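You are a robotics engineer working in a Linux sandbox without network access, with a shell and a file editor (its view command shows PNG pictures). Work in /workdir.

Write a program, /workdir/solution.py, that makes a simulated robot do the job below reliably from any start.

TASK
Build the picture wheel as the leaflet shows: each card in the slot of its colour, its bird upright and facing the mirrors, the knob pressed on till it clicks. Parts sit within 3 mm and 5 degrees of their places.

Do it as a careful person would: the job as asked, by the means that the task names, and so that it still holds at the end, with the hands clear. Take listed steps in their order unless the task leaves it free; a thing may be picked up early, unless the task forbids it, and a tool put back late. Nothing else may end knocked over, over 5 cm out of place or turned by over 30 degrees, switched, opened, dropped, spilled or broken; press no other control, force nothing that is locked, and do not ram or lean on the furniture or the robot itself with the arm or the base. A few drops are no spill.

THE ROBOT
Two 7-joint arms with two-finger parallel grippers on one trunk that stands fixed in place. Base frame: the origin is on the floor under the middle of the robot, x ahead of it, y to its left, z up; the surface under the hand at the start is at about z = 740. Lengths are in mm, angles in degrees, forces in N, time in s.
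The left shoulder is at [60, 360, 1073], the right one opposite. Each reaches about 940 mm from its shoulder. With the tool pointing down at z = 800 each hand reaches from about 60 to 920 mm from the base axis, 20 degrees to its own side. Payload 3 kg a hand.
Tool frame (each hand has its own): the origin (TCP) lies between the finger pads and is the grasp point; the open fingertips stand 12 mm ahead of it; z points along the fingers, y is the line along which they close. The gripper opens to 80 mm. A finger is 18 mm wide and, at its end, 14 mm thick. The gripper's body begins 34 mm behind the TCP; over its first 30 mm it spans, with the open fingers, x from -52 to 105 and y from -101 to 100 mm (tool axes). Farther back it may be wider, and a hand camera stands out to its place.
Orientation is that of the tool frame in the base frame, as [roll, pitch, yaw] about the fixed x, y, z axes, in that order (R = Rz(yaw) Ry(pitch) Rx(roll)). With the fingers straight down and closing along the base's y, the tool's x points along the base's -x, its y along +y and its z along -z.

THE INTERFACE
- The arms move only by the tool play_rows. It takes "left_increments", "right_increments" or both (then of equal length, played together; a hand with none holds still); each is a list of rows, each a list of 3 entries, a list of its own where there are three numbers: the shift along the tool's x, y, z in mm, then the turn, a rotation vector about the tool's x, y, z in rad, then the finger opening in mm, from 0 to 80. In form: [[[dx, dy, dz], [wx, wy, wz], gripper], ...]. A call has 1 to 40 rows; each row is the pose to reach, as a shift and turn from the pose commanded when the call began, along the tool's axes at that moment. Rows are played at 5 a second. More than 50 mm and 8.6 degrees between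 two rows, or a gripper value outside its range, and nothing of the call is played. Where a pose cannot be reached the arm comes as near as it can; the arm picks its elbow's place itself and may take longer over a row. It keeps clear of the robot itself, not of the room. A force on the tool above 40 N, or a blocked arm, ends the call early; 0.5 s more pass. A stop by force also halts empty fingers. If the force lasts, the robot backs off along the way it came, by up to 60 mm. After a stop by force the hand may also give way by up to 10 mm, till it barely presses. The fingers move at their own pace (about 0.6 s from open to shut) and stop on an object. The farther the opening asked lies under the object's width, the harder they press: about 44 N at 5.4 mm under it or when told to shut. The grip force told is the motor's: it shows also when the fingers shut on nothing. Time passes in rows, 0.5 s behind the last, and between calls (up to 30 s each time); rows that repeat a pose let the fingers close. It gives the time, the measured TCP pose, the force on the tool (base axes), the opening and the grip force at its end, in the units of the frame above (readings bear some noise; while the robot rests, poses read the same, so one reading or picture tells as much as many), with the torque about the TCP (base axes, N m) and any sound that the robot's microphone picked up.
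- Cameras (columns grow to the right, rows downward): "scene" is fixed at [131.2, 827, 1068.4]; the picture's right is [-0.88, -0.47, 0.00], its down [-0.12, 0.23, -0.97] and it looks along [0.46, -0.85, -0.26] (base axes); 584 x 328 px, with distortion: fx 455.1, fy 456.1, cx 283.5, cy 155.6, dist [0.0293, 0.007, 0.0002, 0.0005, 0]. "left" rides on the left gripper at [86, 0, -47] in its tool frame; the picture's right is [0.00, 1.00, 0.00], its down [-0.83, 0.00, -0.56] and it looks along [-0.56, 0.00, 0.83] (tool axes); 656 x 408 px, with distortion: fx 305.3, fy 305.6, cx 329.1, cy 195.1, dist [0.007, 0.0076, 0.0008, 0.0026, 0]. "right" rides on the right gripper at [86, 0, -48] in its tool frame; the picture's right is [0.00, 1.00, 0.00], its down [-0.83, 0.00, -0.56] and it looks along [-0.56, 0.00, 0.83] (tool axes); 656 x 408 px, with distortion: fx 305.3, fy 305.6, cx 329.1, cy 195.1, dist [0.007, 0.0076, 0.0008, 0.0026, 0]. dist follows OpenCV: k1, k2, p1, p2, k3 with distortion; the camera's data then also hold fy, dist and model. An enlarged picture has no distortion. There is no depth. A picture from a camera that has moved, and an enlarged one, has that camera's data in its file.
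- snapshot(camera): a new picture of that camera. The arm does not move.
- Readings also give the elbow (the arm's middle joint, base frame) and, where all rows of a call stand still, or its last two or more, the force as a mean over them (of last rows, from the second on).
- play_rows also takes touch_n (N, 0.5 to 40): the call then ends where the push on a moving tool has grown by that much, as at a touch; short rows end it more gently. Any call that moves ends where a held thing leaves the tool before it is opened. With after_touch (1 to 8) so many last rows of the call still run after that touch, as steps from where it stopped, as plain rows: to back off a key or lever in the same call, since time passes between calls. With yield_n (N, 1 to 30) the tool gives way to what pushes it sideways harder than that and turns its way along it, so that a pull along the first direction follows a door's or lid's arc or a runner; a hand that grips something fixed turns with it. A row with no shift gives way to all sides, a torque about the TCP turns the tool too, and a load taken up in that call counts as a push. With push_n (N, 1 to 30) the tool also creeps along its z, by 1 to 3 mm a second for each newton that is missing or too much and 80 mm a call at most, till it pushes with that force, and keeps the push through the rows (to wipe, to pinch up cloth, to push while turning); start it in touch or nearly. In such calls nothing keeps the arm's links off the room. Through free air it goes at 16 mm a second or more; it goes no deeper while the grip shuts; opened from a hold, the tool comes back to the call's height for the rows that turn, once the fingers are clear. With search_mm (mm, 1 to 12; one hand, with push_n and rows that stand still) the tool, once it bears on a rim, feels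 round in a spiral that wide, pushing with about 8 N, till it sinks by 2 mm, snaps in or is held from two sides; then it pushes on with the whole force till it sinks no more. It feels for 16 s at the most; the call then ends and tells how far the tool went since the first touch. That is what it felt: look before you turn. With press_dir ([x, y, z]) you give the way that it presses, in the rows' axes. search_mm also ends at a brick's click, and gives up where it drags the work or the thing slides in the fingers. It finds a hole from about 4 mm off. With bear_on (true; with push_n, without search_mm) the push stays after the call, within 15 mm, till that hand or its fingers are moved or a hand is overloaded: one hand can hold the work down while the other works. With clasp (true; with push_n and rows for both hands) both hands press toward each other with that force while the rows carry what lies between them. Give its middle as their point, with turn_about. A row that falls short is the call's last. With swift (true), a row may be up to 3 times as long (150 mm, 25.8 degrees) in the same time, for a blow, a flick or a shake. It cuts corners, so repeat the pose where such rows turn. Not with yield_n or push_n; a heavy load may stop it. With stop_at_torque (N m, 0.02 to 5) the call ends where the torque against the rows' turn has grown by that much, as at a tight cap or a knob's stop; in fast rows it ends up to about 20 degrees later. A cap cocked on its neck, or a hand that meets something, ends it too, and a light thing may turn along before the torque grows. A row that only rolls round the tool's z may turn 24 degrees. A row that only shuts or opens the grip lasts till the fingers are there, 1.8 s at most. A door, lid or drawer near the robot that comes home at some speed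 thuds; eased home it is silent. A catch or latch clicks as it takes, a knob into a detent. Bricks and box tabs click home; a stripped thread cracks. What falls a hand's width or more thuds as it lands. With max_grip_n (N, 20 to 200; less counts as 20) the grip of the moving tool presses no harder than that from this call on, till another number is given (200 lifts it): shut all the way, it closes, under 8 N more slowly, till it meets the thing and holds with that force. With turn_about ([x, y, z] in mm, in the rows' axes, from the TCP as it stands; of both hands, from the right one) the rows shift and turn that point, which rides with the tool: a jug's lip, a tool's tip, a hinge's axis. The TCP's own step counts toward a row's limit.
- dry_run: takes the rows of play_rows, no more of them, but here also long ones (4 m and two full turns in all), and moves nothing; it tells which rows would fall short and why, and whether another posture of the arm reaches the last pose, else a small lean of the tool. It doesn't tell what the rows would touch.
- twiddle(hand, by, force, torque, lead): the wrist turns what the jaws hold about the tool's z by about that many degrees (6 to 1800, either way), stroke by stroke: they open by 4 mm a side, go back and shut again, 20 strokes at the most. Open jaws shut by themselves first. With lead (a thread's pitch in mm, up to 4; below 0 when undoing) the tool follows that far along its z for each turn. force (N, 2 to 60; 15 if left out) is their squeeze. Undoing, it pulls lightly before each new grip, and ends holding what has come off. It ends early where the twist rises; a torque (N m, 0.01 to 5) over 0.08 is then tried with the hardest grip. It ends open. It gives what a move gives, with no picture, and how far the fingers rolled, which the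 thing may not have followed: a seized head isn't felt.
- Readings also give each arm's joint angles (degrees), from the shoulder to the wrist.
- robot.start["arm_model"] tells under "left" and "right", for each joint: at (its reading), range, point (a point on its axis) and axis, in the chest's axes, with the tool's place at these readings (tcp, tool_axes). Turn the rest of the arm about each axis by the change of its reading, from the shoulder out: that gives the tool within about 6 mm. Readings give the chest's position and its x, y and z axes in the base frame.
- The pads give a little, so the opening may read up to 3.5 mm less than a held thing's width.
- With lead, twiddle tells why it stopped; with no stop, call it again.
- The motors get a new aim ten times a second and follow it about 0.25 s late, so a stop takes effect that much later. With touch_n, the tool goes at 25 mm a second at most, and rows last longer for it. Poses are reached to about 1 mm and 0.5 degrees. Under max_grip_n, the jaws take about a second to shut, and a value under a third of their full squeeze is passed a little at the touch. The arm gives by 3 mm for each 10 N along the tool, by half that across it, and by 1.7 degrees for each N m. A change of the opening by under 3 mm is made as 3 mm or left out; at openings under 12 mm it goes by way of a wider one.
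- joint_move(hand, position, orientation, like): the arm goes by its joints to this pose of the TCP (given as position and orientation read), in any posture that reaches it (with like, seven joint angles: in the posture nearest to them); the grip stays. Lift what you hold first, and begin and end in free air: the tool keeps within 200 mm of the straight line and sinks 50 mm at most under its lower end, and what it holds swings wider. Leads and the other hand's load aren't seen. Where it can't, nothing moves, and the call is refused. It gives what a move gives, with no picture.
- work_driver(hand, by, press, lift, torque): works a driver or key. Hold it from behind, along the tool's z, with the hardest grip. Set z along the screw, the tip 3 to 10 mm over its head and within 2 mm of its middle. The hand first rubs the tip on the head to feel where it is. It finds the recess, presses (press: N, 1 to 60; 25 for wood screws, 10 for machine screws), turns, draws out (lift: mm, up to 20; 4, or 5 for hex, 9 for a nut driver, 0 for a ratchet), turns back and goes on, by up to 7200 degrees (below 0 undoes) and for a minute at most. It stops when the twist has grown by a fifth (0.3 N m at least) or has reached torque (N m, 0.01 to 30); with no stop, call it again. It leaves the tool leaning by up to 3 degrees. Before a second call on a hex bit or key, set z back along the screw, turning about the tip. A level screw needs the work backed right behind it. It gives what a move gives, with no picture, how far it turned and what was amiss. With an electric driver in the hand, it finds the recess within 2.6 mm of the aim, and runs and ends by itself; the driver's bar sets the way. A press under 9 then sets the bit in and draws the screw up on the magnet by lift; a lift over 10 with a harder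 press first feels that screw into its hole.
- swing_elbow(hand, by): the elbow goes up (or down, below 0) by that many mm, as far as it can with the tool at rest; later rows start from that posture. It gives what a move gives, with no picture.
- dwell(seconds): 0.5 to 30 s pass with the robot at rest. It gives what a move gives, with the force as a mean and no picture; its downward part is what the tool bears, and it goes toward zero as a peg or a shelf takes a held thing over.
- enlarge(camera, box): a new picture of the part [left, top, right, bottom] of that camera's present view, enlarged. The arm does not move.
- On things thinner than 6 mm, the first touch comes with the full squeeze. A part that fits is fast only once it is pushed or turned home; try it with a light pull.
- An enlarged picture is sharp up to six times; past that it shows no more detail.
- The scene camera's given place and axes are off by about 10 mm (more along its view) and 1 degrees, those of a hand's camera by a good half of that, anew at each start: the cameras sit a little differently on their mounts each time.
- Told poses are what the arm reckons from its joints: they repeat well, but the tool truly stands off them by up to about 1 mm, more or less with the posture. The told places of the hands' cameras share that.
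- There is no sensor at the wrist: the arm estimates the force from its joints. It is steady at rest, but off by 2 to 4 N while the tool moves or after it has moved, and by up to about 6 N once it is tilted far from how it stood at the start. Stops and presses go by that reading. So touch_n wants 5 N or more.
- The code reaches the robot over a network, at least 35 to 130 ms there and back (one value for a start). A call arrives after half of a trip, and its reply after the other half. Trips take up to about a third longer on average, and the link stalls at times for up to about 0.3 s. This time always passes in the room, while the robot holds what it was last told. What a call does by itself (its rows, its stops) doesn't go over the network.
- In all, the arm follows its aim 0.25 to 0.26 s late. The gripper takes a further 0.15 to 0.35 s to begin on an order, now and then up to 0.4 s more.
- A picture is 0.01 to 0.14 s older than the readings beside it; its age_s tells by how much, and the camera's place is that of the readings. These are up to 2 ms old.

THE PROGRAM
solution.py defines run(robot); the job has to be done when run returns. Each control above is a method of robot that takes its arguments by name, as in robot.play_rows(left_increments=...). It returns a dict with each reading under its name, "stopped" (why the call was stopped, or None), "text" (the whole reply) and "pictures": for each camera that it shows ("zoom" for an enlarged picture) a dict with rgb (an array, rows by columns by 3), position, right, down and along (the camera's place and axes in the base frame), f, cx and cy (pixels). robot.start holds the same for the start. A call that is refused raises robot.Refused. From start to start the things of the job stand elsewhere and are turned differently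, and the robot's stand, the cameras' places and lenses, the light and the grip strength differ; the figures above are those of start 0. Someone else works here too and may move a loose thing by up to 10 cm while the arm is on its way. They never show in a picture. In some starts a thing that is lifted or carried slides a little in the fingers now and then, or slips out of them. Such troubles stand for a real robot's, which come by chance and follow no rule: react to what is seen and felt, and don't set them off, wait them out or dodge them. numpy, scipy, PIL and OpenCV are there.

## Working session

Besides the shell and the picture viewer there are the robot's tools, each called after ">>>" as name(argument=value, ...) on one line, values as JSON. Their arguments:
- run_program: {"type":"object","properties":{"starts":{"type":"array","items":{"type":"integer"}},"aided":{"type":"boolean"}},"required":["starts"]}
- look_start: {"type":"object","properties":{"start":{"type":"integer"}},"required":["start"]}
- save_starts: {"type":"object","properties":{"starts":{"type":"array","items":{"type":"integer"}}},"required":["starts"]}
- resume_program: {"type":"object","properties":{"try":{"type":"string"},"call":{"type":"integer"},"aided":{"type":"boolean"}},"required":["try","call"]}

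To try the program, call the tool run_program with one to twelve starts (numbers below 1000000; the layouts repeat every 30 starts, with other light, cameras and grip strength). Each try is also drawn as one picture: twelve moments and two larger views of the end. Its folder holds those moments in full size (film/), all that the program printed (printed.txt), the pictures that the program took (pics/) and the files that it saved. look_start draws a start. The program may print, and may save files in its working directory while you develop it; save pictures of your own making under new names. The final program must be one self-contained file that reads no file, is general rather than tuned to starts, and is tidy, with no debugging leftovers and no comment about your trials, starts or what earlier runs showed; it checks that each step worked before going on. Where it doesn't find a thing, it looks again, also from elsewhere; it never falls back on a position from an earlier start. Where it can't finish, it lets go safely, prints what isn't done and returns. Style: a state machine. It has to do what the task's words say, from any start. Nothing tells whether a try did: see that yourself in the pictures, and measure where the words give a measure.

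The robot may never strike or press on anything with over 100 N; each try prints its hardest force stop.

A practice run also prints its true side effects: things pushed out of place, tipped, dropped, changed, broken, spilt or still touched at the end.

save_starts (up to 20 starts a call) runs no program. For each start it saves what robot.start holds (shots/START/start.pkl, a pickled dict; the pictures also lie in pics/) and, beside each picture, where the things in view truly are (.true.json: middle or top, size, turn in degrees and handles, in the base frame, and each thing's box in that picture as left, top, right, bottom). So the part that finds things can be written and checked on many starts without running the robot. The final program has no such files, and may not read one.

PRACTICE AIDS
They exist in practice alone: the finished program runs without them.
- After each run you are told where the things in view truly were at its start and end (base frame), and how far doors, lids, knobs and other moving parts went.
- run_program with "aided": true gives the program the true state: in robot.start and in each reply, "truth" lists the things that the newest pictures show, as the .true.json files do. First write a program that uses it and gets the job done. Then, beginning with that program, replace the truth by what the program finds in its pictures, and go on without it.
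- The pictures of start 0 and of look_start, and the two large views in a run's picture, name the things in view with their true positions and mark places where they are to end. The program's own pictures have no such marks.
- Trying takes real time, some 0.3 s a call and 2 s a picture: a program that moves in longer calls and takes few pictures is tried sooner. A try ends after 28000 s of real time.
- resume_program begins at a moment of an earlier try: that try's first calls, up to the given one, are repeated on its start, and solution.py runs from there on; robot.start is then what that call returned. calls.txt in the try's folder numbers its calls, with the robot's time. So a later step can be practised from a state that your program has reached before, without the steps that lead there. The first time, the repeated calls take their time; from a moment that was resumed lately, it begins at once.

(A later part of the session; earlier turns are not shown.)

```bash
cd /workdir && sed -n 1,440p src/h_job.py
```

```text
# ---------------------------------------------------------------- the job

ORDER = ("bearing", "platter", "drum") + COLOURS + ("knob",)
# Places from which the table is searched (y mirrored for the right hand), and the views that calibrate a camera.
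LOOKOUTS = ((640, 240), (520, 0), (450, 400), (760, 420), (760, 60), (400, 180))
ALL_ROUND = ((-45, 0, 270), (0, -15, 270), (50, 20, 280), (90, 40, 330), (135, -5, 260), (190, -20, 270))
# Ways in which the knob's hole may face, in the tool frame, for one handing over to make it face down.
EASY_HOLES = [turn(axis, by) @ -Z for axis in (X, -X, -Y) for by in range(0, 61, 10)]
MOST_LEAN = 24.0  # how far a tool may lean while it puts a part on
UNFIT = 45.0  # the cost of a hold with which a part cannot be put on
HEADROOM = 133.0  # hand and load travel this high over the table
MEETING = np.array([480.0, 0.0, 250.0])  # where a part changes hands; z over the table, at the least
MOST_TRIES = 10  # for each part


def unease(hole):
    """The angle between a way of the knob's hole and the nearest easy one."""
    return angle(hole, max(EASY_HOLES, key=hole.dot))


class Job:
    """The state machine. Each state is a method that returns the next one, or None at the end.

    The usual way:       survey, then for each part next_step, locate, grasp, consider, aim, insert, check;
                         turn_wheel where a slot is out of reach, press for the knob, review before and
                         after the knob, and at last finish and report.
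    From grasp:          slide_out, where a card has fallen too near the wheel to be taken.
    From consider:       inspect_card, inspect_knob, hand_over or set_down, till the part is held the right way.
    From check:          push_down, press or grasp, where the part does not sit right.
    After any Trouble:   recover, or give_up once a part has used up its tries.
    """

    def __init__(self, robot):
        readings = [robot.start]
        self.left, self.right = Hand(robot, "left", readings), Hand(robot, "right", readings)
        self.scene, self.state = Scene(), self.survey
        self.name, self.hand, self.other = "foot", self.right, self.left  # the part in work, its hand, the free hand
        self.order, self.tries = list(ORDER), dict.fromkeys(("foot",) + ORDER, 0)
        self.calibrated = self.wheel_lost = False
        self.hole_seen = False  # the knob's pose tells where its hole is
        self.in_doubt = False  # the card in the fingers may lie any way round
        self.on_wheel = False  # the part may have been left on the wheel
        self.reviewed, self.rechecked, self.sought = set(), set(), set()
        self.views = []  # the pictures in which a thing was measured last
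        self.blocked = []  # grasps on whose way the fingers met something
        self.missed = None  # where the last look before a grasp did not find the part

    def run(self):
        while self.state is not None:
            try:
                self.state = self.state()
            except Trouble as trouble:
                print(f"{self.name}: {trouble}")
                self.tries[self.name] += 1
                over = self.tries[self.name] - MOST_TRIES
                self.state = self.recover if over < 0 else self.give_up if over < 2 else self.report

    def spend_try(self, state):
        """Counts a try for the part in work, and leads on to a state unless the tries are used up."""
        self.tries[self.name] += 1
        return state if self.tries[self.name] < MOST_TRIES else self.give_up

    # ------------------------------------------------------------ getting about

    def partner(self, hand):
        return self.left if hand is self.right else self.right

    def room(self, hand, poses, partner=True):
        """How far the hand, at these poses, stays from the leaflet and the other hand."""
        tall = [self.partner(hand).body()] * partner + [self.scene.leaflet] * (self.scene.leaflet is not None)
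        points = np.vstack([cloud(body.shapes, body.pose) for body in tall] + [np.zeros((1, 3))])
        shapes = hand.shapes()
        return min(clearance(shapes, at, points) for at in poses)

    def raised(self, hand, at):
        return shifted(at, Z * max(0.0, self.scene.table + HEADROOM - lowest(hand.shapes(), at)))

    def travel(self, hand, target, within=5.0):
        """Up, over all that stands on the table, and down again; the other hand makes way."""
        if gap(hand.tool, target) < 12 and twist(hand.tool, target) < 8:
            return hand.reach(target, within=within)
        aloft = shifted(self.raised(hand, pose(hand.tool[:3, 3] - Z * 50, tool_axes(yaw_of(hand.tool)))), Z * 50)
        if hand.elbow_astray() and self.room(hand, [aloft]) > 35 and hand.strain(aloft) == 0:
            hand.move(self.raised(hand, hand.tool), aloft)
            hand.raise_elbow(aloft)
        start, end, partner = self.raised(hand, hand.tool), self.raised(hand, target), self.partner(hand)
        crossing = hand.side * (end[1, 3] - partner.tool[1, 3]) < 120 and not partner.part
        if crossing or self.room(hand, [end]) < min(12 if partner.part else 25, self.room(hand, [end], False)):
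            self.park(partner)
        wanted, ways = min(20, self.room(hand, [start, end]) - 2), []
        for detour in (0, 60, -60, 120, 200):
            aside = (-detour, 0.3 * abs(detour) * hand.side, 0.3 * detour)
            via = self.raised(hand, shifted(hand.midway(start, end), aside))
            on_way = hand.between(start, via, (0.35, 0.7, 1)) + hand.between(via, end, (0.3, 0.65))
            strain = max(map(hand.strain, on_way)) - max(hand.strain(start), hand.strain(end))
            ways.append((max(0, wanted - self.room(hand, on_way)) + 0.2 * max(0, strain - 10), via))
            if ways[-1][0] == 0:
                break
        return hand.reach(start, min(ways, key=first)[1], end, target, within=within)

    def park(self, hand):
        self.travel(hand, pose((450, 480 * hand.side, self.scene.table + 300), tool_axes(0)), within=40)

    def vantages(self, hand, point, yaws, distance=240, pitch=-3, thing=None):
        """Poses that look at a point from these yaws (mirrored for the left hand), those with a free view first."""
        bodies, found = self.scene.bodies(but=thing) if thing else [], []
        for yaw in yaws:
            ways = []
            for nearer, tilt in ((0, 0), (40, 0), (30, -18), (0, 18), (50, -32)):
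                at = self.raised(hand, hand.vantage(point, distance - nearer, -hand.side * yaw, pitch + tilt))
                if hand.strain(at) < 25 and self.room(hand, [at], False) > 15:
                    hidden = not unhidden((at @ hand.eye)[:3, 3], point[None], bodies)[0]
                    ways.append((2 * hidden + 2 * (hand.strain(at) > 0) + (self.room(hand, [at]) < 30), at))
                    if ways[-1][0] == 0:
                        break
            found += sorted(ways, key=first)[:1]
        return [at for _, at in sorted(found, key=first)]

    def look_from(self, hand, at, point, radius):
        self.travel(hand, at, within=30)
        return hand.look(point, radius, [self.partner(hand).body()])

    def view_of(self, hand, point, radius, yaws, distance=240, pitch=-3):
        """A picture of a point from the first of these yaws that has room."""
        for at in self.vantages(hand, point, yaws, distance, pitch)[:1]:
            return self.look_from(hand, at, point if radius else None, radius)
        raise Trouble("there is no room to look")

    def take_post(self, yaw=90):
        """Brings the free hand to where it sees the wheel from the side."""
        other, tip = self.other, carry(self.scene.at["foot"], Z * TIP_HEIGHT)
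        posts = [other.vantage(tip, distance, -yaw * other.side, 40) for distance in (360, 400, 440)]
        if min(gap(other.tool, post) for post in posts) > 20:
            post = max(posts, key=lambda each: min(30, self.room(other, [self.raised(other, each)])))
            self.travel(other, post, within=30)

    def watch(self, point, radius, yaw=90):
        self.take_post(yaw)
        return self.other.look(point, radius, [self.hand.body()])

    # ------------------------------------------------------------ finding things

    def measure(self, hand, name, rough, or_nearby=True):
        """Looks at a thing from several sides and notes its pose; tells whether it is there."""
        point = middle_of(name, rough)
        yaws = (-8, 46, 120, -45, 180) if name in COLOURS else (0, 75, 130, -45, 180)
        extent = EXTENT["platter" if name == "foot" and "platter" in self.scene.built else name]
        poses = []
        for at in self.vantages(hand, point, yaws, 240 + 40 * (extent > 60), thing=name):
            if all(angle((at @ hand.eye)[:3, 2], (other @ hand.eye)[:3, 2]) > 21 for other in poses):
                poses.append(at)
        count = 2 if self.missed is None else 3
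        self.views = [self.look_from(hand, at, point, extent + 14) for at in poses[:count]]
        if not self.views:
            return False
        body = self.scene.identify(self.views, name, rough, 12)
        # Wood may pass for a fallen card, so a poor fit of one counts only once the search has been in vain.
        choosy = name in COLOURS and HOLDER not in body.shapes and name not in self.sought
        if body.quality > (0.75 if choosy else GOOD):
            self.scene.at[name] = body.pose
            return True
        nearby = self.scene.sightings(self.views[0], name, fallen=True) if or_nearby else []
        return any(seen.quality > GOOD and self.measure(hand, name, seen.pose, False) for seen in nearby[:1])

    def overlook(self, hand, point):
        return self.view_of(hand, point, None, (0, 40, 90, 140), 440, -12)

    def find(self, hand, name):
        """Measures a thing where it was seen last, or else looks all over the table for it."""
        last = self.scene.at.get(name)
        if last is not None and self.measure(hand, name, last):
            return
        if name != "foot":
            self.scene.at.pop(name, None)
        for x, y in ([] if last is None else [last[:2, 3] * (1, hand.side)]) + list(LOOKOUTS):
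            yaws = np.roll((0, 40, 90, 140), -self.tries[name])
            for at in self.vantages(hand, np.array([x, y * hand.side, self.scene.table]), yaws, 440, -12)[:1]:
                self.travel(hand, at, within=30)
                seen = []
                for view in hand.scan(name in COLOURS, [self.partner(hand).body()]):
                    seen += [body for body in self.scene.sightings(view, name, fallen=True)
                             if hand.side * body.place[1] > -260]
                    if any(body.quality > 0.7 for body in seen):
                        break
                likeliest = sorted(seen, key=lambda body: -body.quality)[:2]
                if any(self.measure(hand, name, body.pose) for body in likeliest):
                    return
        self.sought.add(name)
        raise Trouble(f"the {name} is nowhere to be seen")

    def note_cards(self, view):
        """Notes the cards that a wide view shows, so that the hand keeps clear of them."""
        for colour in COLOURS:
            if colour not in self.scene.built:
                seen = self.scene.sightings(view, colour)
                if seen and seen[0].quality > GOOD:
                    self.scene.at[colour] = seen[0].pose

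    # ------------------------------------------------------------ states: getting to know the table

    def survey(self):
        """Looks over the table with both hands, calibrates their cameras, and notes where things are."""
        scene = self.scene
        overviews = {}
        for hand in (self.left, self.right):
            hand.mount.reset()
            overviews[hand] = self.overlook(hand, np.array([640, 240 * hand.side, scene.table]))
        scene.leaflet = find_leaflet(overviews.values(), scene.table)
        scene.at.pop("foot", None)
        seen = [body for view in overviews.values() for body in scene.sightings(view, "foot")]
        if seen:
            scene.at["foot"] = max(seen, key=lambda body: body.quality).pose
        self.calibrate(self.right)
        reference = scene.at["foot"]
        self.calibrate(self.left)
        if gap(reference, scene.at["foot"]) > 5:
            raise Trouble("the two hands do not see the foot in the same place")
        self.left.mount.offset = reference[:3, 3] - scene.at["foot"][:3, 3]
        scene.at["foot"], scene.table = reference, reference[2, 3]
        scene.leaflet = find_leaflet(overviews.values(), scene.table)
        for hand, name in ((self.left, "platter"), (self.left, "bearing"), (self.right, "drum"), (self.right, "knob")):
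            for body in scene.sightings(overviews[hand], name)[:1]:
                scene.at[name] = body.pose
        self.note_cards(overviews[self.right])
        self.calibrated = True
        return self.next_step

    def calibrate(self, hand):
        """Finds how the camera sits on the hand, from views of the foot from all round."""
        self.park(self.partner(hand))
        if "foot" not in self.scene.at:
            self.find(hand, "foot")
        point = middle_of("foot", self.scene.at["foot"])
        views = []
        for yaw, pitch, distance in ALL_ROUND:
            at = self.raised(hand, hand.vantage(point, distance, -hand.side * yaw, pitch))
            if self.room(hand, [at]) > 25 and hand.strain(at) < 10:
                views.append(self.look_from(hand, at, point, EXTENT["foot"] + 15))
        foot = Body(MODELS["foot"], self.scene.at["foot"], (15, 15, 6, 0.1, 0.1, 0))
        for reach in (30, 4, 1.5):
            fit(views, [foot], reach, self.scene.bodies(but="foot"), loose=0.3, calibrate=hand.mount)
        if foot.quality < 0.75 or len(views) < 4:
            raise Trouble(f"the {hand.name} camera could not be calibrated")
        self.scene.at["foot"] = foot.pose

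    def next_step(self):
        """Picks the first part that is not on the wheel yet, and the hand for it."""
        scene = self.scene
        undone = [name for name in self.order if name not in scene.built]
        stage = undone[0] if undone else "end"
        self.hand, self.other = (self.left, self.right) if stage in ("bearing", "platter") else (self.right, self.left)
        if stage in ("knob", "end") and stage not in self.reviewed:
            self.reviewed.add(stage)
            return self.review
        if not undone:
            return self.finish
        self.name = stage
        if self.other.side * (self.other.tool[1, 3] - scene.at["foot"][1, 3]) < 200:
            self.park(self.other)
        if self.on_wheel:
            return self.check
        if stage in COLOURS and not self.serves(bearing_of(-scene.seat(stage)[:3, 0])):
            return self.turn_wheel
        return self.locate

    # ------------------------------------------------------------ states: taking a part

    def locate(self):
        """Finds the part and measures how it stands."""
        scene, name = self.scene, self.name
        if name == "drum":
            cards = [scene.at[colour][:3, 3] for colour in COLOURS if colour in scene.at]
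            if 0 < len(cards) < len(COLOURS):
                point = np.median(cards, axis=0)
                self.note_cards(self.view_of(self.hand, point, 150, (0, 30, -30, 60), 340))
        self.find(self.hand, name)
        if name == "knob":
            self.seek_hole()
        return self.grasp

    def note_hole(self, view, centre):
        """Turns the knob's pose to where a view shows its hole, if it does."""
        way, plainness = find_hole(view, centre)
        if plainness > 0.4:
            self.scene.at["knob"], self.hole_seen = pose(centre, align(-Z, way)), True
        return plainness > 0.4

    def seek_hole(self):
        """Looks round the knob for its hole, which stays unseen if it faces the table."""
        centre = self.scene.at["knob"][:3, 3]
        if any(self.note_hole(view, centre) for view in self.views) or self.hole_seen:
            return
        for at in self.vantages(self.hand, centre, (190, 110, 30, -50), 260, 18, "knob"):
            view = self.look_from(self.hand, at, centre, EXTENT["knob"])
            ball = fit([view], [Body(MODELS["knob"], pose(centre), (1, 1, 1, 0, 0, 0))], 3)
            if self.note_hole(view, ball.place):
                return

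    def onward(self, hand, hold):
        """How poorly a way of holding the part serves to put it on; from UNFIT on it has to change hands."""
        if by_edges(self.name, hold):
            square = abs(hold[2, 0] * hold[1, 1]) > 0.99 and middle_of(self.name, hold)[0] < 0
            return UNFIT + 15 + 10 * hold[0, 2] + 30 * (not square)
        if lean(hold) > MOST_LEAN + 8:
            return UNFIT + (180 - lean(hold)) / 4 + 10 * hold[0, 2] + inverse(hold)[2, 3] / 10
        tool = self.mounting_pose(hand, hold)
        slant = lean(hold) * (1.4 if self.name in COLOURS else 0.5)
        return slant + 2 * hand.strain(shifted(tool, Z * 60)) + 20 * (abs(hand.roll(tool)) > 130)

    def grasps(self, hand):
        """Poses of the tool on the part, each with how poorly it serves the step that follows."""
        at = self.scene.at[self.name]
        if self.name != "knob":
            yield from ((at @ grip, self.onward(hand, inverse(grip))) for grip in grips(self.name)
                        if lean(at @ grip) < 62)
            return
        for yaw, pitch in itertools.product(range(0, 360, 5), (0, -15, -30, 12)):
            axes = tool_axes(yaw, pitch)
            if self.hole_seen:
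                hole = axes.T @ -at[:3, 2]
                cost = min(1.4 * angle(hole, Z), 10 + 1.4 * unease(hole), 34) / 3
            else:
                cost = abs(pitch) / 5
            yield pose(at[:3, 3], axes) @ pose(-Z * (GRIPS["knob"][0] - 2 + abs(pitch) / 15)), cost + abs(pitch) / 15

    def best_grasp(self, hand, nadir):
        """The grasp that is least awkward and keeps clearest of all else, and its cost."""
        name, scene = self.name, self.scene
        points, best = scene.obstacles(but=name), (np.inf, None)
        for tool, cost in self.grasps(hand):
            width, opening = span(name, inverse(tool) @ scene.at[name])
            jaws = fingers(round(opening))
            cost += abs(hand.roll(tool)) / 100 + 2 * hand.strain(tool) + max(0, lean(tool) - 30) / 2
            cost += 40 * sum(gap(tool, at) < 10 and abs(wrap(yaw_of(tool) - yaw_of(at), 180)) < 25
                             for at in self.blocked)
            cost += 10 * max(0, scene.table + (-1 if name in COLOURS else 1) - lowest(jaws, tool))
            cost += 2 * max(0, scene.table + 19 - lowest(PALM, tool))
            if cost < best[0] and nadir is not None:
                cost += 150 * clutter(nadir, tool, width / 2 + 3, opening / 2 + 16, scene.table)
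            if cost < best[0]:
                room = min(clearance(jaws + PALM, tool @ pose(-Z * up), points) for up in (0, APPROACH))
                cost += 3 * max(0, 8 - room) if room > -1 else np.inf
            best = min(best, (cost, tool), key=first)
        return best

    def take(self, hand, hold, standoff):
        """Has a last look at the part, and shuts the fingers on it so that it lies in them at hold."""
        name, scene, partner = self.name, self.scene, self.partner(hand)
        width, hand.opening = span(name, hold)
        self.travel(hand, scene.at[name] @ inverse(hold) @ pose(-Z * standoff))
        view = hand.look(middle_of(name, scene.at[name]), EXTENT[name] + 6, [partner.body()])
        if name == "knob":
            slack = (1, 1, 1, 0, 0, 0) if partner.part else (2, 2, 1.5, 0, 0, 0)
        elif partner.part or angle(scene.at[name][:3, 2], Z) > 20:
            slack = (1, 1, 1, 0.5, 0.5, 0.5)
        else:
            slack = (2, 0.2, 0.2, 0.2, 0.5, 0.5) if name in COLOURS else (2, 2, 0.5, 0.5, 0.5, 0.5)
        part = fit([view], [Body(scene.shapes(name), scene.at[name], slack)], 4, scene.bodies(but=name))
        least = GOOD * (0.5 if name in COLOURS else 0.8)
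        if part.quality < least or gap(part.pose, scene.at[name]) > (4 if partner.part else 3):
            part.pose = scene.at[name]
            # A part that is found in the same place once more is only hard to see from this close.
            if self.missed is None or gap(self.missed, part.pose) > 1.5:
                self.missed = part.pose
                raise Trouble(f"the {name} is not where it was")
        tool = part.pose @ inverse(hold)
        hand.settle(tool @ pose(-Z * (APPROACH - 10)), within=0.7)
        # For the edges of a card that lies flat, the fingertips go down till they touch what it lies on.
        step, allowed, force = (1.5, 8, 20) if by_edges(name, hold) else (3, 2.5, GRIPS[name][1])
        if hand.lower(tool, step=step) > allowed:
            self.blocked.append(tool)
            raise Trouble(f"the fingers met something on their way to the {name}")
        hand.grip(0, force)
        if not max(1.0, width - 5) < hand.width < width + 2.5:
            raise Trouble(f"the fingers did not close on the {name}")
        hand.part, hand.hold, hand.hold_width, self.missed = name, hold, hand.width, None
        del scene.at[name]

    def grasp(self):
        """Takes the part, with the free hand if that does much better, and lifts it."""
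        name, scene, nadir = self.name, self.scene, None
        at = scene.at[name]
        if name in ("bearing", "knob"):
            nadir = self.view_of(self.hand, at[:3, 3], 45, (75, 120, 10, 170), 240, -30)
        cost, tool = self.best_grasp(self.hand, nadir)
        if cost > UNFIT:
            rival = self.best_grasp(self.other, nadir)
            if rival[0] < cost - 10:
                self.hand, self.other, tool = self.other, self.hand, rival[1]
        if name in COLOURS and scene.off_rim(name) < (45 if tool is None else 3):
            return self.spend_try(self.slide_out)
        if tool is None:
            if name in COLOURS:  # there may be room once the other cards have left their holders
                self.order.remove(name)
                self.order.insert(-1, name)
            raise Trouble(f"there is no way to take the {name}")
        if name in COLOURS:
            self.in_doubt = self.tries[name] > 0 or angle(at[:3, 2], Z) > 12
            if not self.in_doubt:
                scene.holders[name] = at
        self.take(self.hand, inverse(tool) @ at, APPROACH)
        self.hand.move(shifted(self.hand.tool, Z * 25), step=8)
        return self.consider

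    def best_slide(self):
        """The hand, the pose of its shut fingers on a flat card, and the shift that takes the card into the open."""
        name, scene = self.name, self.scene
        at, points = scene.at[name], scene.obstacles(but=name)
        view = self.overlook(self.hand, middle_of(name, at))
        space = bare_table(view, scene.table, [Body(MODELS[name], at), scene.wheel()])[1]
        card = cloud(MODELS[name], at)

        def crowding(shift):
            swept = card + np.linspace(shift / 4, shift, 4)[:, None]
            spare = np.linalg.norm((swept - scene.at["foot"][:3, 3])[..., :2], axis=-1) - FOOT_RADIUS
            bumps = np.mean(np.minimum(space(swept), spare) < 1)
            return 300 * bumps - min(space(swept[-1]).min(), 20) - min(spare[-1].min(), 60) + np.linalg.norm(shift) / 20

        def freedom(tool):
            return min(clearance(fingers(1) + PALM, tool, points), space(tool[:3, 3]).min() - 10, 8)

        spots = [(0, y, CARD_HEIGHT / 2 + z) for y in (0, 12, -12, 23, -23) for z in (0, 18, -18, 29, -29)
                 if abs(y) + abs(z) < 50]
        tools = [pose(carry(at, spot) + Z * 13.5, tool_axes(yaw)) for spot in spots for yaw in range(0, 360, 15)]
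        tools = sorted(tools, key=freedom, reverse=True)[:12]
        shifts = [length * toward(heading) for length in (15, 40, 70, 100) for heading in range(0, 360, 10)]
        for shift in sorted(shifts, key=crowding)[:40]:
            for tool, hand in itertools.product(tools, (self.hand, self.other)):
                if all(hand.strain(each) < 5 and freedom(each) > 1.5
                       for each in hand.between(tool, shifted(tool, shift), np.linspace(0, 1, 7))):
                    return hand, tool, shift
        raise Trouble(f"there is no way to slide the {name} card")

    def slide_out(self):
        """Turns the empty slots toward a card that lies by the wheel, and slides it away under the fingertips."""
        name, scene = self.name, self.scene
        way = middle_of(name, scene.at[name]) - scene.at["foot"][:3, 3]
        taken = [bearing_of(-scene.seat(each)[:3, 0]) - bearing_of(way) for each in COLOURS if each in scene.built]
        by = max(range(-180, 180, 5), key=lambda each: min([90, *abs(wrap(np.add(taken, each)))]) - abs(each) / 10)
```

```bash
cd /workdir && sed -n 441,880p src/h_job.py
```

```text
        if abs(by) > 5:
            self.rotate(by)
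        hand, tool, shift = self.best_slide()
        hand.opening = 1.0
        self.travel(hand, shifted(tool, Z * 25))
        hand.settle(shifted(tool, Z * 10), within=0.7)
        if hand.lower(shifted(tool, -Z * 2), step=1.5) > 5:
            hand.move(shifted(tool, Z * 25), step=8)
            raise Trouble(f"the fingers met something on their way to the {name} card")
        hand.move(shifted(hand.tool, shift), step=6, push_n=7)
        hand.move(shifted(hand.tool, Z * 25), step=8)
        scene.at[name] = shifted(scene.at[name], shift)
        return self.next_step

    # ------------------------------------------------------------ states: a part in the hand

    def refit_load(self, views, wheel=None):
        """Measures how the part lies in the fingers, and the wheel with it; tells how far either moved."""
        name, hand, scene = self.name, self.hand, self.scene
        slack = (4, 4, 4, 0, 0, 0) if name == "knob" else (3, 3, 4, 3, 3, 1.5)
        if name in COLOURS:
            slack = (np.array([(4, 0.7, 4), (0.7, 8, 0.7)]) @ np.abs(hand.hold[:3, :3])).ravel()
        among, parts = scene.bodies(but="foot") if wheel is not None else scene.bodies(), []
        for slide in (0, 7, 14):
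            parts.append(Body(MODELS[name], shifted(hand.load, slide * hand.tool[:3, 2]), slack))
            for reach in (6, 4):
                fit(views, parts[-1:] + [wheel] * (wheel is not None), reach, among,
                    loose=[0.1] + [1.0] * (len(views) - 1), rounds=5)
            if parts[-1].quality > 0.7:
                break
        part = max(parts, key=lambda body: body.quality)
        if part.quality < GOOD:
            raise Trouble(f"the {name} does not lie in the fingers as it should")
        moved = gap(part.pose, hand.load)
        hand.hold = inverse(hand.tool) @ part.pose
        if wheel is not None:
            self.wheel_lost = wheel.quality < GOOD
            if self.wheel_lost:
                raise Trouble("the wheel is not where it was")
            moved = max(moved, gap(wheel.pose, scene.at["foot"]))
            scene.at["foot"] = wheel.pose
        return moved

    def consider(self):
        """Goes on to put the part on, if it is known to lie in the fingers the right way round."""
        if self.name == "knob":
            return self.inspect_knob
        if by_edges(self.name, self.hand.hold) and self.best_meeting() is None:
            return self.spend_try(self.set_down)
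        if self.name in COLOURS and self.in_doubt:
            return self.inspect_card
        return self.aim if self.onward(self.hand, self.hand.hold) < UNFIT else self.spend_try(self.hand_over)

    def show(self, yaw, pitch):
        """Holds the part out beside the wheel, and looks at it with both cameras."""
        hand, radius = self.hand, EXTENT[self.name] + 5
        x, y, z = carry(self.scene.at["foot"], Z * 200)
        self.travel(hand, pose((np.clip(x, 460, 600), y + 150 * hand.side, z), tool_axes(-yaw * hand.side, pitch)))
        point = middle_of(self.name, hand.load)
        return [hand.look(point, radius), self.watch(point, radius)]

    def inspect_card(self):
        """Finds which way round a card lies in the fingers, from a view of its picture."""
        hand = self.hand
        for yaw, pitch in ((90, 65),) if by_edges(self.name, hand.hold) else ((20, 0), (160, 0)):
            views = self.show(yaw, pitch)
            card = self.scene.recognise(views, self.name, self.scene.turned(self.name, hand.load), 14, (0.1, 1.5))
            slant = min(angle(card.pose[:3, 0], view.place - middle_of(self.name, card.pose)) for view in views)
            if card.quality > GOOD and slant < 76:
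                hand.hold, self.in_doubt = inverse(hand.tool) @ card.pose, False
                self.refit_load(views)
                return self.consider
        print(f"{self.name}: its picture does not show")
        return self.spend_try(self.set_down)

    def inspect_knob(self):
        """Finds the hole of the knob in the fingers; unless it can face down, the other hand takes over."""
        hand = self.hand
        if self.hole_seen and lean(hand.hold) > 2 * MOST_LEAN:
            return self.spend_try(self.hand_over)
        self.hole_seen = False
        for pitch in (65, 0):
            views = self.show(90, pitch)
            self.refit_load(views)
            if any(self.note_hole(view, hand.load[:3, 3]) for view in views[::-1]):
                hand.hold = inverse(hand.tool) @ self.scene.at.pop("knob")
                return self.aim if lean(hand.hold) < MOST_LEAN else self.spend_try(self.hand_over)
        return self.spend_try(self.hand_over)

    def takeovers(self):
        """Poses of the free hand on the part, in the frame of the hand that has it, each with its cost."""
        hold, steps = self.hand.hold, range(-60, 61, 10)
        if self.name != "knob":
            yield from ((hold @ grip, self.onward(self.other, inverse(grip))) for grip in grips(self.name)
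                        if not by_edges(self.name, inverse(grip)))
            return
        for about_y, about_x, spin in itertools.product(steps, steps, (90, -90)):
            if abs(about_y * about_x) > 900:  # tilted far both ways, the fingers of the two hands catch on each other
                continue
            axes = turn(Y, about_y) @ turn(X, 180 + about_x) @ turn(Z, spin)
            hole = axes.T @ -hold[:3, 2]
            cost = angle(hole, Z) / 2 if angle(hole, Z) < MOST_LEAN - 4 else 20 + unease(hole) / 3
            yield (pose(hold[:3, 3], axes) @ pose(-Z * GRIPS["knob"][0]),
                   self.hole_seen * cost + np.hypot(about_y, about_x) / 15)

    def best_meeting(self):
        """Where the giving tool goes, and the other one in its frame, for both to hold the part; or None."""
        giver, taker = self.hand, self.other
        tips, palm = cloud(fingers(giver.width), pose()), cloud(PALM, pose())
        best, least = None, np.inf
        for grasp, cost in sorted(self.takeovers(), key=lambda each: each[1]):
            if cost >= least:
                break
            jaws = fingers(round(span(self.name, inverse(grasp) @ giver.hold)[1]))
            on_way = [grasp @ pose(-Z * back) for back in (0, 12, 25)]
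            if any(min(clearance(jaws, at, tips) + 5, clearance(jaws + PALM, at, palm), clearance(PALM, at, tips)) < 6
                   for at in on_way):
                continue
            level = align(Z - grasp[:3, 2], Y * taker.side)
            for spin in range(0, 360, 15):
                axes = turn(Y, spin) @ level
                tool = pose(MEETING + Z * self.scene.table - axes @ giver.hold[:3, 3], axes)
                ends = (tool, tool @ pose(-Z * 4 * APPROACH), tool @ grasp, tool @ grasp @ pose(-Z * 2 * APPROACH))
                lift = max(0, self.scene.table + HEADROOM - min(lowest(PALM, at) for at in ends))
                tool, total = shifted(tool, Z * lift), cost + lift / 20
                for hand, at in ((giver, tool), (taker, tool @ grasp)):
                    total += hand.strain(at) + max(0, abs(hand.roll(at) - 47 * hand.side) - 70) / 4
                    total += max(0, angle(at[:3, 2], -Z) - 70) / 10
                if total < least:
                    best, least = (tool, grasp), total
        return best

    def hand_over(self):
        """Passes the part to the other hand, in which it lies another way round."""
        name, giver, taker = self.name, self.hand, self.other
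        meeting = self.best_meeting()
        if meeting is None:
            return self.set_down
        tool, grasp = meeting
        hold = inverse(grasp) @ giver.hold
        self.travel(giver, tool)
        self.refit_load([giver.look(middle_of(name, giver.load), EXTENT[name] + 6)])
        self.scene.at[name] = giver.load
        try:
            self.take(taker, hold, 2 * APPROACH)
        except Trouble:
            self.scene.at.pop(name)
            taker.let_go()
            raise
        self.hand, self.other = taker, giver
        giver.let_go()
        giver.move(giver.tool @ pose(-Z * 95))
        return self.consider

    def free_spot(self, radius):
        """A place on the bare table with nothing round it."""
        hand, scene = self.hand, self.scene
        point = scene.at["foot"][:3, 3] + Y * hand.side * 230
        places, space = bare_table(self.overlook(hand, point), scene.table)
        score = np.minimum(space(places), radius) - 0.03 * np.linalg.norm(places - point, axis=-1)
        score -= np.maximum(0, 200 - hand.side * (places[..., 1] - scene.at["foot"][1, 3]))
        score -= np.maximum(0, np.abs(places[..., 0] - 540) - 170)
        return places[np.unravel_index(np.argmax(score), score.shape)]

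    def set_down(self):
        """Puts the part on the bare table."""
        name, hand, scene = self.name, self.hand, self.scene
        spot = self.free_spot(EXTENT[name] + 50)
        axes = tool_axes(-70 * hand.side)
        if name != "knob":
            ways = (axes @ hand.hold[:3, :3]).T
            axes = align(max([*ways, *-ways], key=Z.dot), Z) @ axes
        tool = pose(spot - axes @ hand.hold[:3, 3], axes)
        tool = shifted(tool, Z * (scene.table - lowest(hand.shapes(), tool)))
        self.travel(hand, shifted(tool, Z * 15))
        hand.lower(shifted(tool, -Z * 1.0), touch=6, step=2.5)
        scene.at[name] = hand.load
        hand.let_go()
        return self.locate

    # ------------------------------------------------------------ states: putting a part on

    def mounting_pose(self, hand, hold):
        """The pose of a tool that holds the part at its seat."""
        name, seat = self.name, self.scene.seat(self.name)
        if name == "platter":
            seat = pose(seat[:3, 3], turn(Z, self.first_slot()))
        turns = (0,) if name in COLOURS + ("platter",) else range(0, 360, 45)
        tools = [seat @ pose(axes=turn(Z, by)) @ inverse(hold) for by in turns]
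        return min(tools, key=lambda tool: 0.05 * abs(wrap(yaw_of(tool))) + 9 * hand.strain(shifted(tool, Z * 60)))

    def entry(self):
        """How far above its seat the part begins to go on."""
        return SLOT_DEPTH if self.name in COLOURS else TIP_HEIGHT + UNDERSIDE.get(self.name, 0) - SEAT[self.name]

    def aim(self):
        """Holds the part over its place, and measures both together with the two cameras."""
        name, hand, scene = self.name, self.hand, self.scene
        for _ in range(3):
            self.travel(hand, self.raised(hand, shifted(self.mounting_pose(hand, hand.hold), Z * (self.entry() + 8))))
            middle = middle_of(name, hand.load)
            if name in COLOURS:
                point, radius = (middle + scene.seat(name)[:3, 3]) / 2 + Z * 10, 80
            else:
                height, radius = (95, 100) if name == "platter" else (120, 70)
                point = carry(scene.at["foot"], Z * height)
            own = hand.look(middle if name == "platter" else point, radius if name in COLOURS else EXTENT[name] + 25)
            views = [own, self.watch(point, radius)]
            if name == "platter":
                views.append(self.watch(point, radius, 140 if scene.at["foot"][0, 3] < 520 else 45))
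            if self.refit_load(views, scene.wheel(1.2)) < 4:
                return self.insert
        raise Trouble(f"the {name} does not keep still over its place")

    def insert(self):
        """Lowers the part onto its seat, feeling for the way in if it meets a rim, and lets go."""
        name, hand, scene = self.name, self.hand, self.scene
        seated = self.mounting_pose(hand, hand.hold)
        hover = shifted(seated, Z * (self.entry() + 3))
        floor = carry(scene.at["foot"], Z * (TIP_HEIGHT - 29))[2]
        goal = shifted(seated, Z * (-0.7 if name in COLOURS else max(0.0, floor - seated[2, 3])))
        self.on_wheel = True
        self.rechecked.clear()
        if gap(hand.tool, hover) > 15 and hand.lower(shifted(hover, Z * 5), step=5) > 3:
            raise Trouble(f"something is in the way of the {name}")
        hand.settle(hover)
        hand.clicked = self.other.clicked = False
        allowed = 4.5 if name == "knob" else 3.5
        short = hand.lower(goal, step=2 if name in COLOURS else 3)
        if short > allowed and (name not in COLOURS or self.tries[name] > 0):
            hand.feel_in(9)
        # A part that binds on the spindle would lift the foot with it; it is left there, to be pushed down.
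        if hand.tool[2, 3] - goal[2, 3] > allowed and not scene.is_threaded(name, hand.load):
            hand.move(shifted(hover, Z * 8), step=3)
            self.in_doubt = self.tries[name] > 0
            raise Trouble(f"the {name} did not go in")
        hand.let_go()
        return self.press if name == "knob" and not hand.clicked else self.check

    def press(self):
        """Presses the knob home with the tips of the shut fingers."""
        hand = self.hand
        top = pose(carry(self.scene.seat("knob"), Z * 24), tool_axes(yaw_of(hand.tool)))
        self.travel(hand, shifted(top, Z * 25))
        hand.grip(1, 20)
        hand.settle(shifted(top, Z * 8), within=0.7)
        hand.lower(top, step=2)
        for force in (14, 22, 30):
            if not hand.clicked:
                hand.stay(10, push_n=force)
        if not hand.clicked:
            hand.move(shifted(hand.tool, -Z * 12), step=1, touch_n=7)
        hand.move(shifted(top, Z * 25), step=8)
        return self.check

    def push_down(self):
        """Pushes bearing or platter home where it has caught on the spindle, from aslant, a finger on each side."""
        name, hand, scene = self.name, self.hand, self.scene
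        top = carry(scene.seat(name), Z * MODELS[name][0].points[:, 2].max())
        high_side = -25 * scene.at[name][:3, 2] * (1, 1, 0)
        homes = [pose(top + high_side, tool_axes(yaw, -53)) @ pose((8.3, 0, -13.6)) for yaw in range(0, 360, 15)]
        points = scene.obstacles(but=name)

        def awkwardness(at):
            back = at @ pose(-Z * 60)
            tightness = max(0, 15 - clearance(PALM, at, points)) + max(0, 30 - self.room(hand, [back], partner=False))
            across_tilt = abs(high_side @ np.cross(at[:3, 1], Z))  # the fingers level it only along their own line
            return hand.strain(at) + hand.strain(back) + abs(hand.roll(at)) / 50 + tightness + 7 * across_tilt

        home = min(homes, key=awkwardness)
        above = shifted(home, Z * (gap(scene.at[name], scene.seat(name)) + 7))
        hand.opening = 15.0
        self.travel(hand, above @ pose(-Z * APPROACH))
        hand.settle(above @ pose(-Z * (APPROACH - 10)), within=0.7)
        if hand.lower(above) < 3:
            hand.lower(shifted(home, -Z * 6), touch=20, step=2)
        hand.move(hand.tool @ pose((0, 0, -45)), step=10)
        return self.check

    def check(self):
        """Measures with both cameras whether the part sits in its place."""
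        name, hand, scene = self.name, self.hand, self.scene
        point = middle_of(name, scene.seat(name))
        yaw = -hand.side * bearing_of(-scene.seat(name)[:3, 0])
        yaws = (0, 50, 130)
        if name in COLOURS:
            yaws = sorted((yaw + 45, yaw - 45, yaw + 135, yaw - 135), key=lambda each: abs(wrap(each - 70)) > 100)
        radius = EXTENT[name] + (25 if name != "platter" else 8)
        views = [self.view_of(hand, point, radius, yaws, 240, 5), self.watch(point, radius)]
        last_seen = scene.at.pop(name, scene.seat(name))
        part = scene.seated_fit(views, name)
        self.on_wheel = False
        if name == "knob" and part.quality > GOOD and not (hand.clicked or self.other.clicked):
            self.tries[name] += 1
            proud = gap(part.pose, scene.seat(name)) > 1.2
            if self.tries[name] < MOST_TRIES and (proud or self.tries[name] < 3):
                return self.press
        if not scene.is_seated(name, part):
            if part.quality < GOOD:
                scene.at[name] = last_seen
                raise Trouble(f"the {name} is not in its place on the wheel")
            print(f"{name}: it does not sit right")
            scene.at[name] = part.pose
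            if name == "knob":
                return self.spend_try(self.press)
            return self.spend_try(self.push_down if scene.is_threaded(name, part.pose) else self.grasp)
        if name == "platter":
            scene.at["foot"] = pose(scene.at["foot"][:3, 3], turn(Z, bearing_of(part.pose[:3, 0])))
        scene.set_built(scene.built + [name])
        return self.next_step

    # ------------------------------------------------------------ states: the wheel as a whole

    def serves(self, azimuth, margin=0):
        """Whether the right hand can put a card into a slot that lies this way from the spindle."""
        slots = [pose(self.scene.at["foot"][:3, 3], turn(Z, azimuth + off)) @ self.scene.on_foot("red")
                 for off in (-margin, margin)]
        tools = [slot @ pose(Z * (GRIPS["red"][0] + up), tool_axes(-90)) for slot in slots for up in (0, 85)]
        return abs(wrap(azimuth + 15)) < 115 - margin and max(map(self.right.strain, tools)) == 0

    def first_slot(self):
        """The way that a slot should lie from the spindle, for the hand to serve it and up to three after it."""
        def run(azimuth):
            return np.cumprod([self.serves(azimuth - 45 * k, 8) for k in range(4)]).sum()
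        return max(np.arange(67.5, -125, -7.5), key=run)

    def twist_drum(self, by, back):
        """Takes the drum by its collar, turns it, and turns it back by a little."""
        top = carry(self.scene.at["foot"], Z * (SEAT["drum"] + 66))
        hand = min((self.right, self.left), key=lambda each: each.strain(pose(top, tool_axes(-80 * each.side))))
        collar = pose(top, tool_axes(-80 * hand.side - by / 2))
        hand.opening = 40.0
        self.travel(hand, shifted(collar, Z * 25))
        hand.settle(shifted(collar, Z * 20), within=0.7)
        if hand.lower(collar) > 2.5:
            raise Trouble("the fingers met something on their way to the drum's collar")
        hand.grip(0, 20)
        start = hand.tool
        hand.move(*[pose(start[:3, 3], turn(Z, each) @ start[:3, :3]) for each in (by / 2, by, by - back)], rest=1)
        hand.let_go()

    def rotate(self, by):
        """Turns the wheel by the drum, which is then set back into the middle of its play, and measures it anew."""
        self.twist_drum(by + 4 * np.sign(by), 4 * np.sign(by))
        self.scene.at["foot"] = self.scene.at["foot"] @ pose(axes=turn(Z, by))
        self.find(self.right, "foot")

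    def turn_wheel(self):
        """Brings the next slot round to where the hand can serve it and the three after it."""
        scene = self.scene
        self.find(self.right, "foot")
        self.rotate(wrap(self.first_slot() - bearing_of(-scene.seat(self.name)[:3, 0]) - 10) + 10)
        if not self.serves(bearing_of(-scene.seat(self.name)[:3, 0])):
            raise Trouble("the wheel did not come round")
        return self.next_step

    def straighten(self, colour):
        """Sets a card that leans in its slot upright, by a pinch at its top."""
        tools = [self.scene.seat(colour) @ pose(Z * 55, tool_axes(yaw)) for yaw in (90, -90)]
        hand, tool = min(itertools.product((self.right, self.left), tools),
                         key=lambda way: way[0].strain(way[1]) + way[0].side + abs(way[0].roll(way[1])) / 100)
        hand.opening = 22.0
        self.travel(hand, shifted(tool, Z * 20))
        hand.settle(shifted(tool, Z * 14))
        if hand.lower(tool, step=3) > 2.5:
            raise Trouble(f"the fingers met something on their way to the {colour} card")
        hand.grip(0, 20)
        hand.let_go()

    def review(self):
        """Looks over all that is built; what is amiss is put right or done again."""
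        scene = self.scene
        point = carry(scene.at["foot"], Z * 75)
        poses = self.vantages(self.right, point, (170, 80, -10, 35, 125), 280, 0)
        views = [self.look_from(self.right, at, point, 95) for at in poses[:3]]
        views.append(self.watch(point, 85))
        self.wheel_lost = fit(views, [scene.wheel(1.5)], 4, scene.bodies(but="foot"), loose=0.6).quality < GOOD
        if self.wheel_lost:
            self.reviewed.clear()
            raise Trouble("the wheel is not where it was")
        mends = []
        for name in [each for each in scene.built if each not in ("bearing", "platter")]:
            part = scene.seated_fit(views, name)
            skew = wrap(bearing_of(part.pose[:3, 0]) - bearing_of(scene.seat(name)[:3, 0]), 45)
            if not scene.is_seated(name, part) and name not in self.rechecked:
                print(f"{name}: it needs a closer look")
                self.rechecked.add(name)
                scene.set_built([each for each in scene.built if each != name])
                self.on_wheel = True
                self.tries[name] += 1
                self.reviewed.clear()
                return self.next_step if self.tries[name] < MOST_TRIES else self.give_up
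            if name in COLOURS and angle(part.pose[:3, 2], Z) > 3:
                mends.append((name, self.straighten, (name,)))
            elif name == "drum" and abs(skew) > 2.6 and "knob" not in scene.built:
                mends.append((name, self.twist_drum, (-skew, 0)))
        mends = [mend for mend in mends if self.tries[mend[0]] < MOST_TRIES - 2]
        for name, mend, arguments in mends:
            self.tries[name] += 1
            mend(*arguments)
        return self.review if mends else self.next_step

    # ------------------------------------------------------------ states: when it goes wrong, and the end

    def recover(self):
        """Frees the fingers, finds the wheel again if it has moved, and goes on from what is held."""
        hand, scene = self.hand, self.scene
        if not self.calibrated:
            return self.survey
        if not hand.part and hand.opening == 0:
            if self.name not in scene.at and self.name not in scene.built:
                scene.at[self.name] = pose(hand.tool[:3, 3] * (1, 1, 0) + Z * (scene.table + BOARD))
                self.on_wheel = np.linalg.norm((hand.tool - scene.at["foot"])[:2, 3]) < 110
            hand.let_go()
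        if self.wheel_lost:
            self.park(hand)
            self.find(self.other, "foot")
            self.wheel_lost = False
        return self.consider if hand.part else self.next_step

    def give_up(self):
        if self.hand.part:
            self.set_down()
        return self.finish

    def finish(self):
        for hand in (self.right, self.left):
            self.park(hand)
        return self.report

    def report(self):
        undone = [name for name in ORDER if name not in self.scene.built]
        print("Not done: " + ", ".join(undone) if undone else "The picture wheel is built.")


def run(robot):
    Job(robot).run()
```

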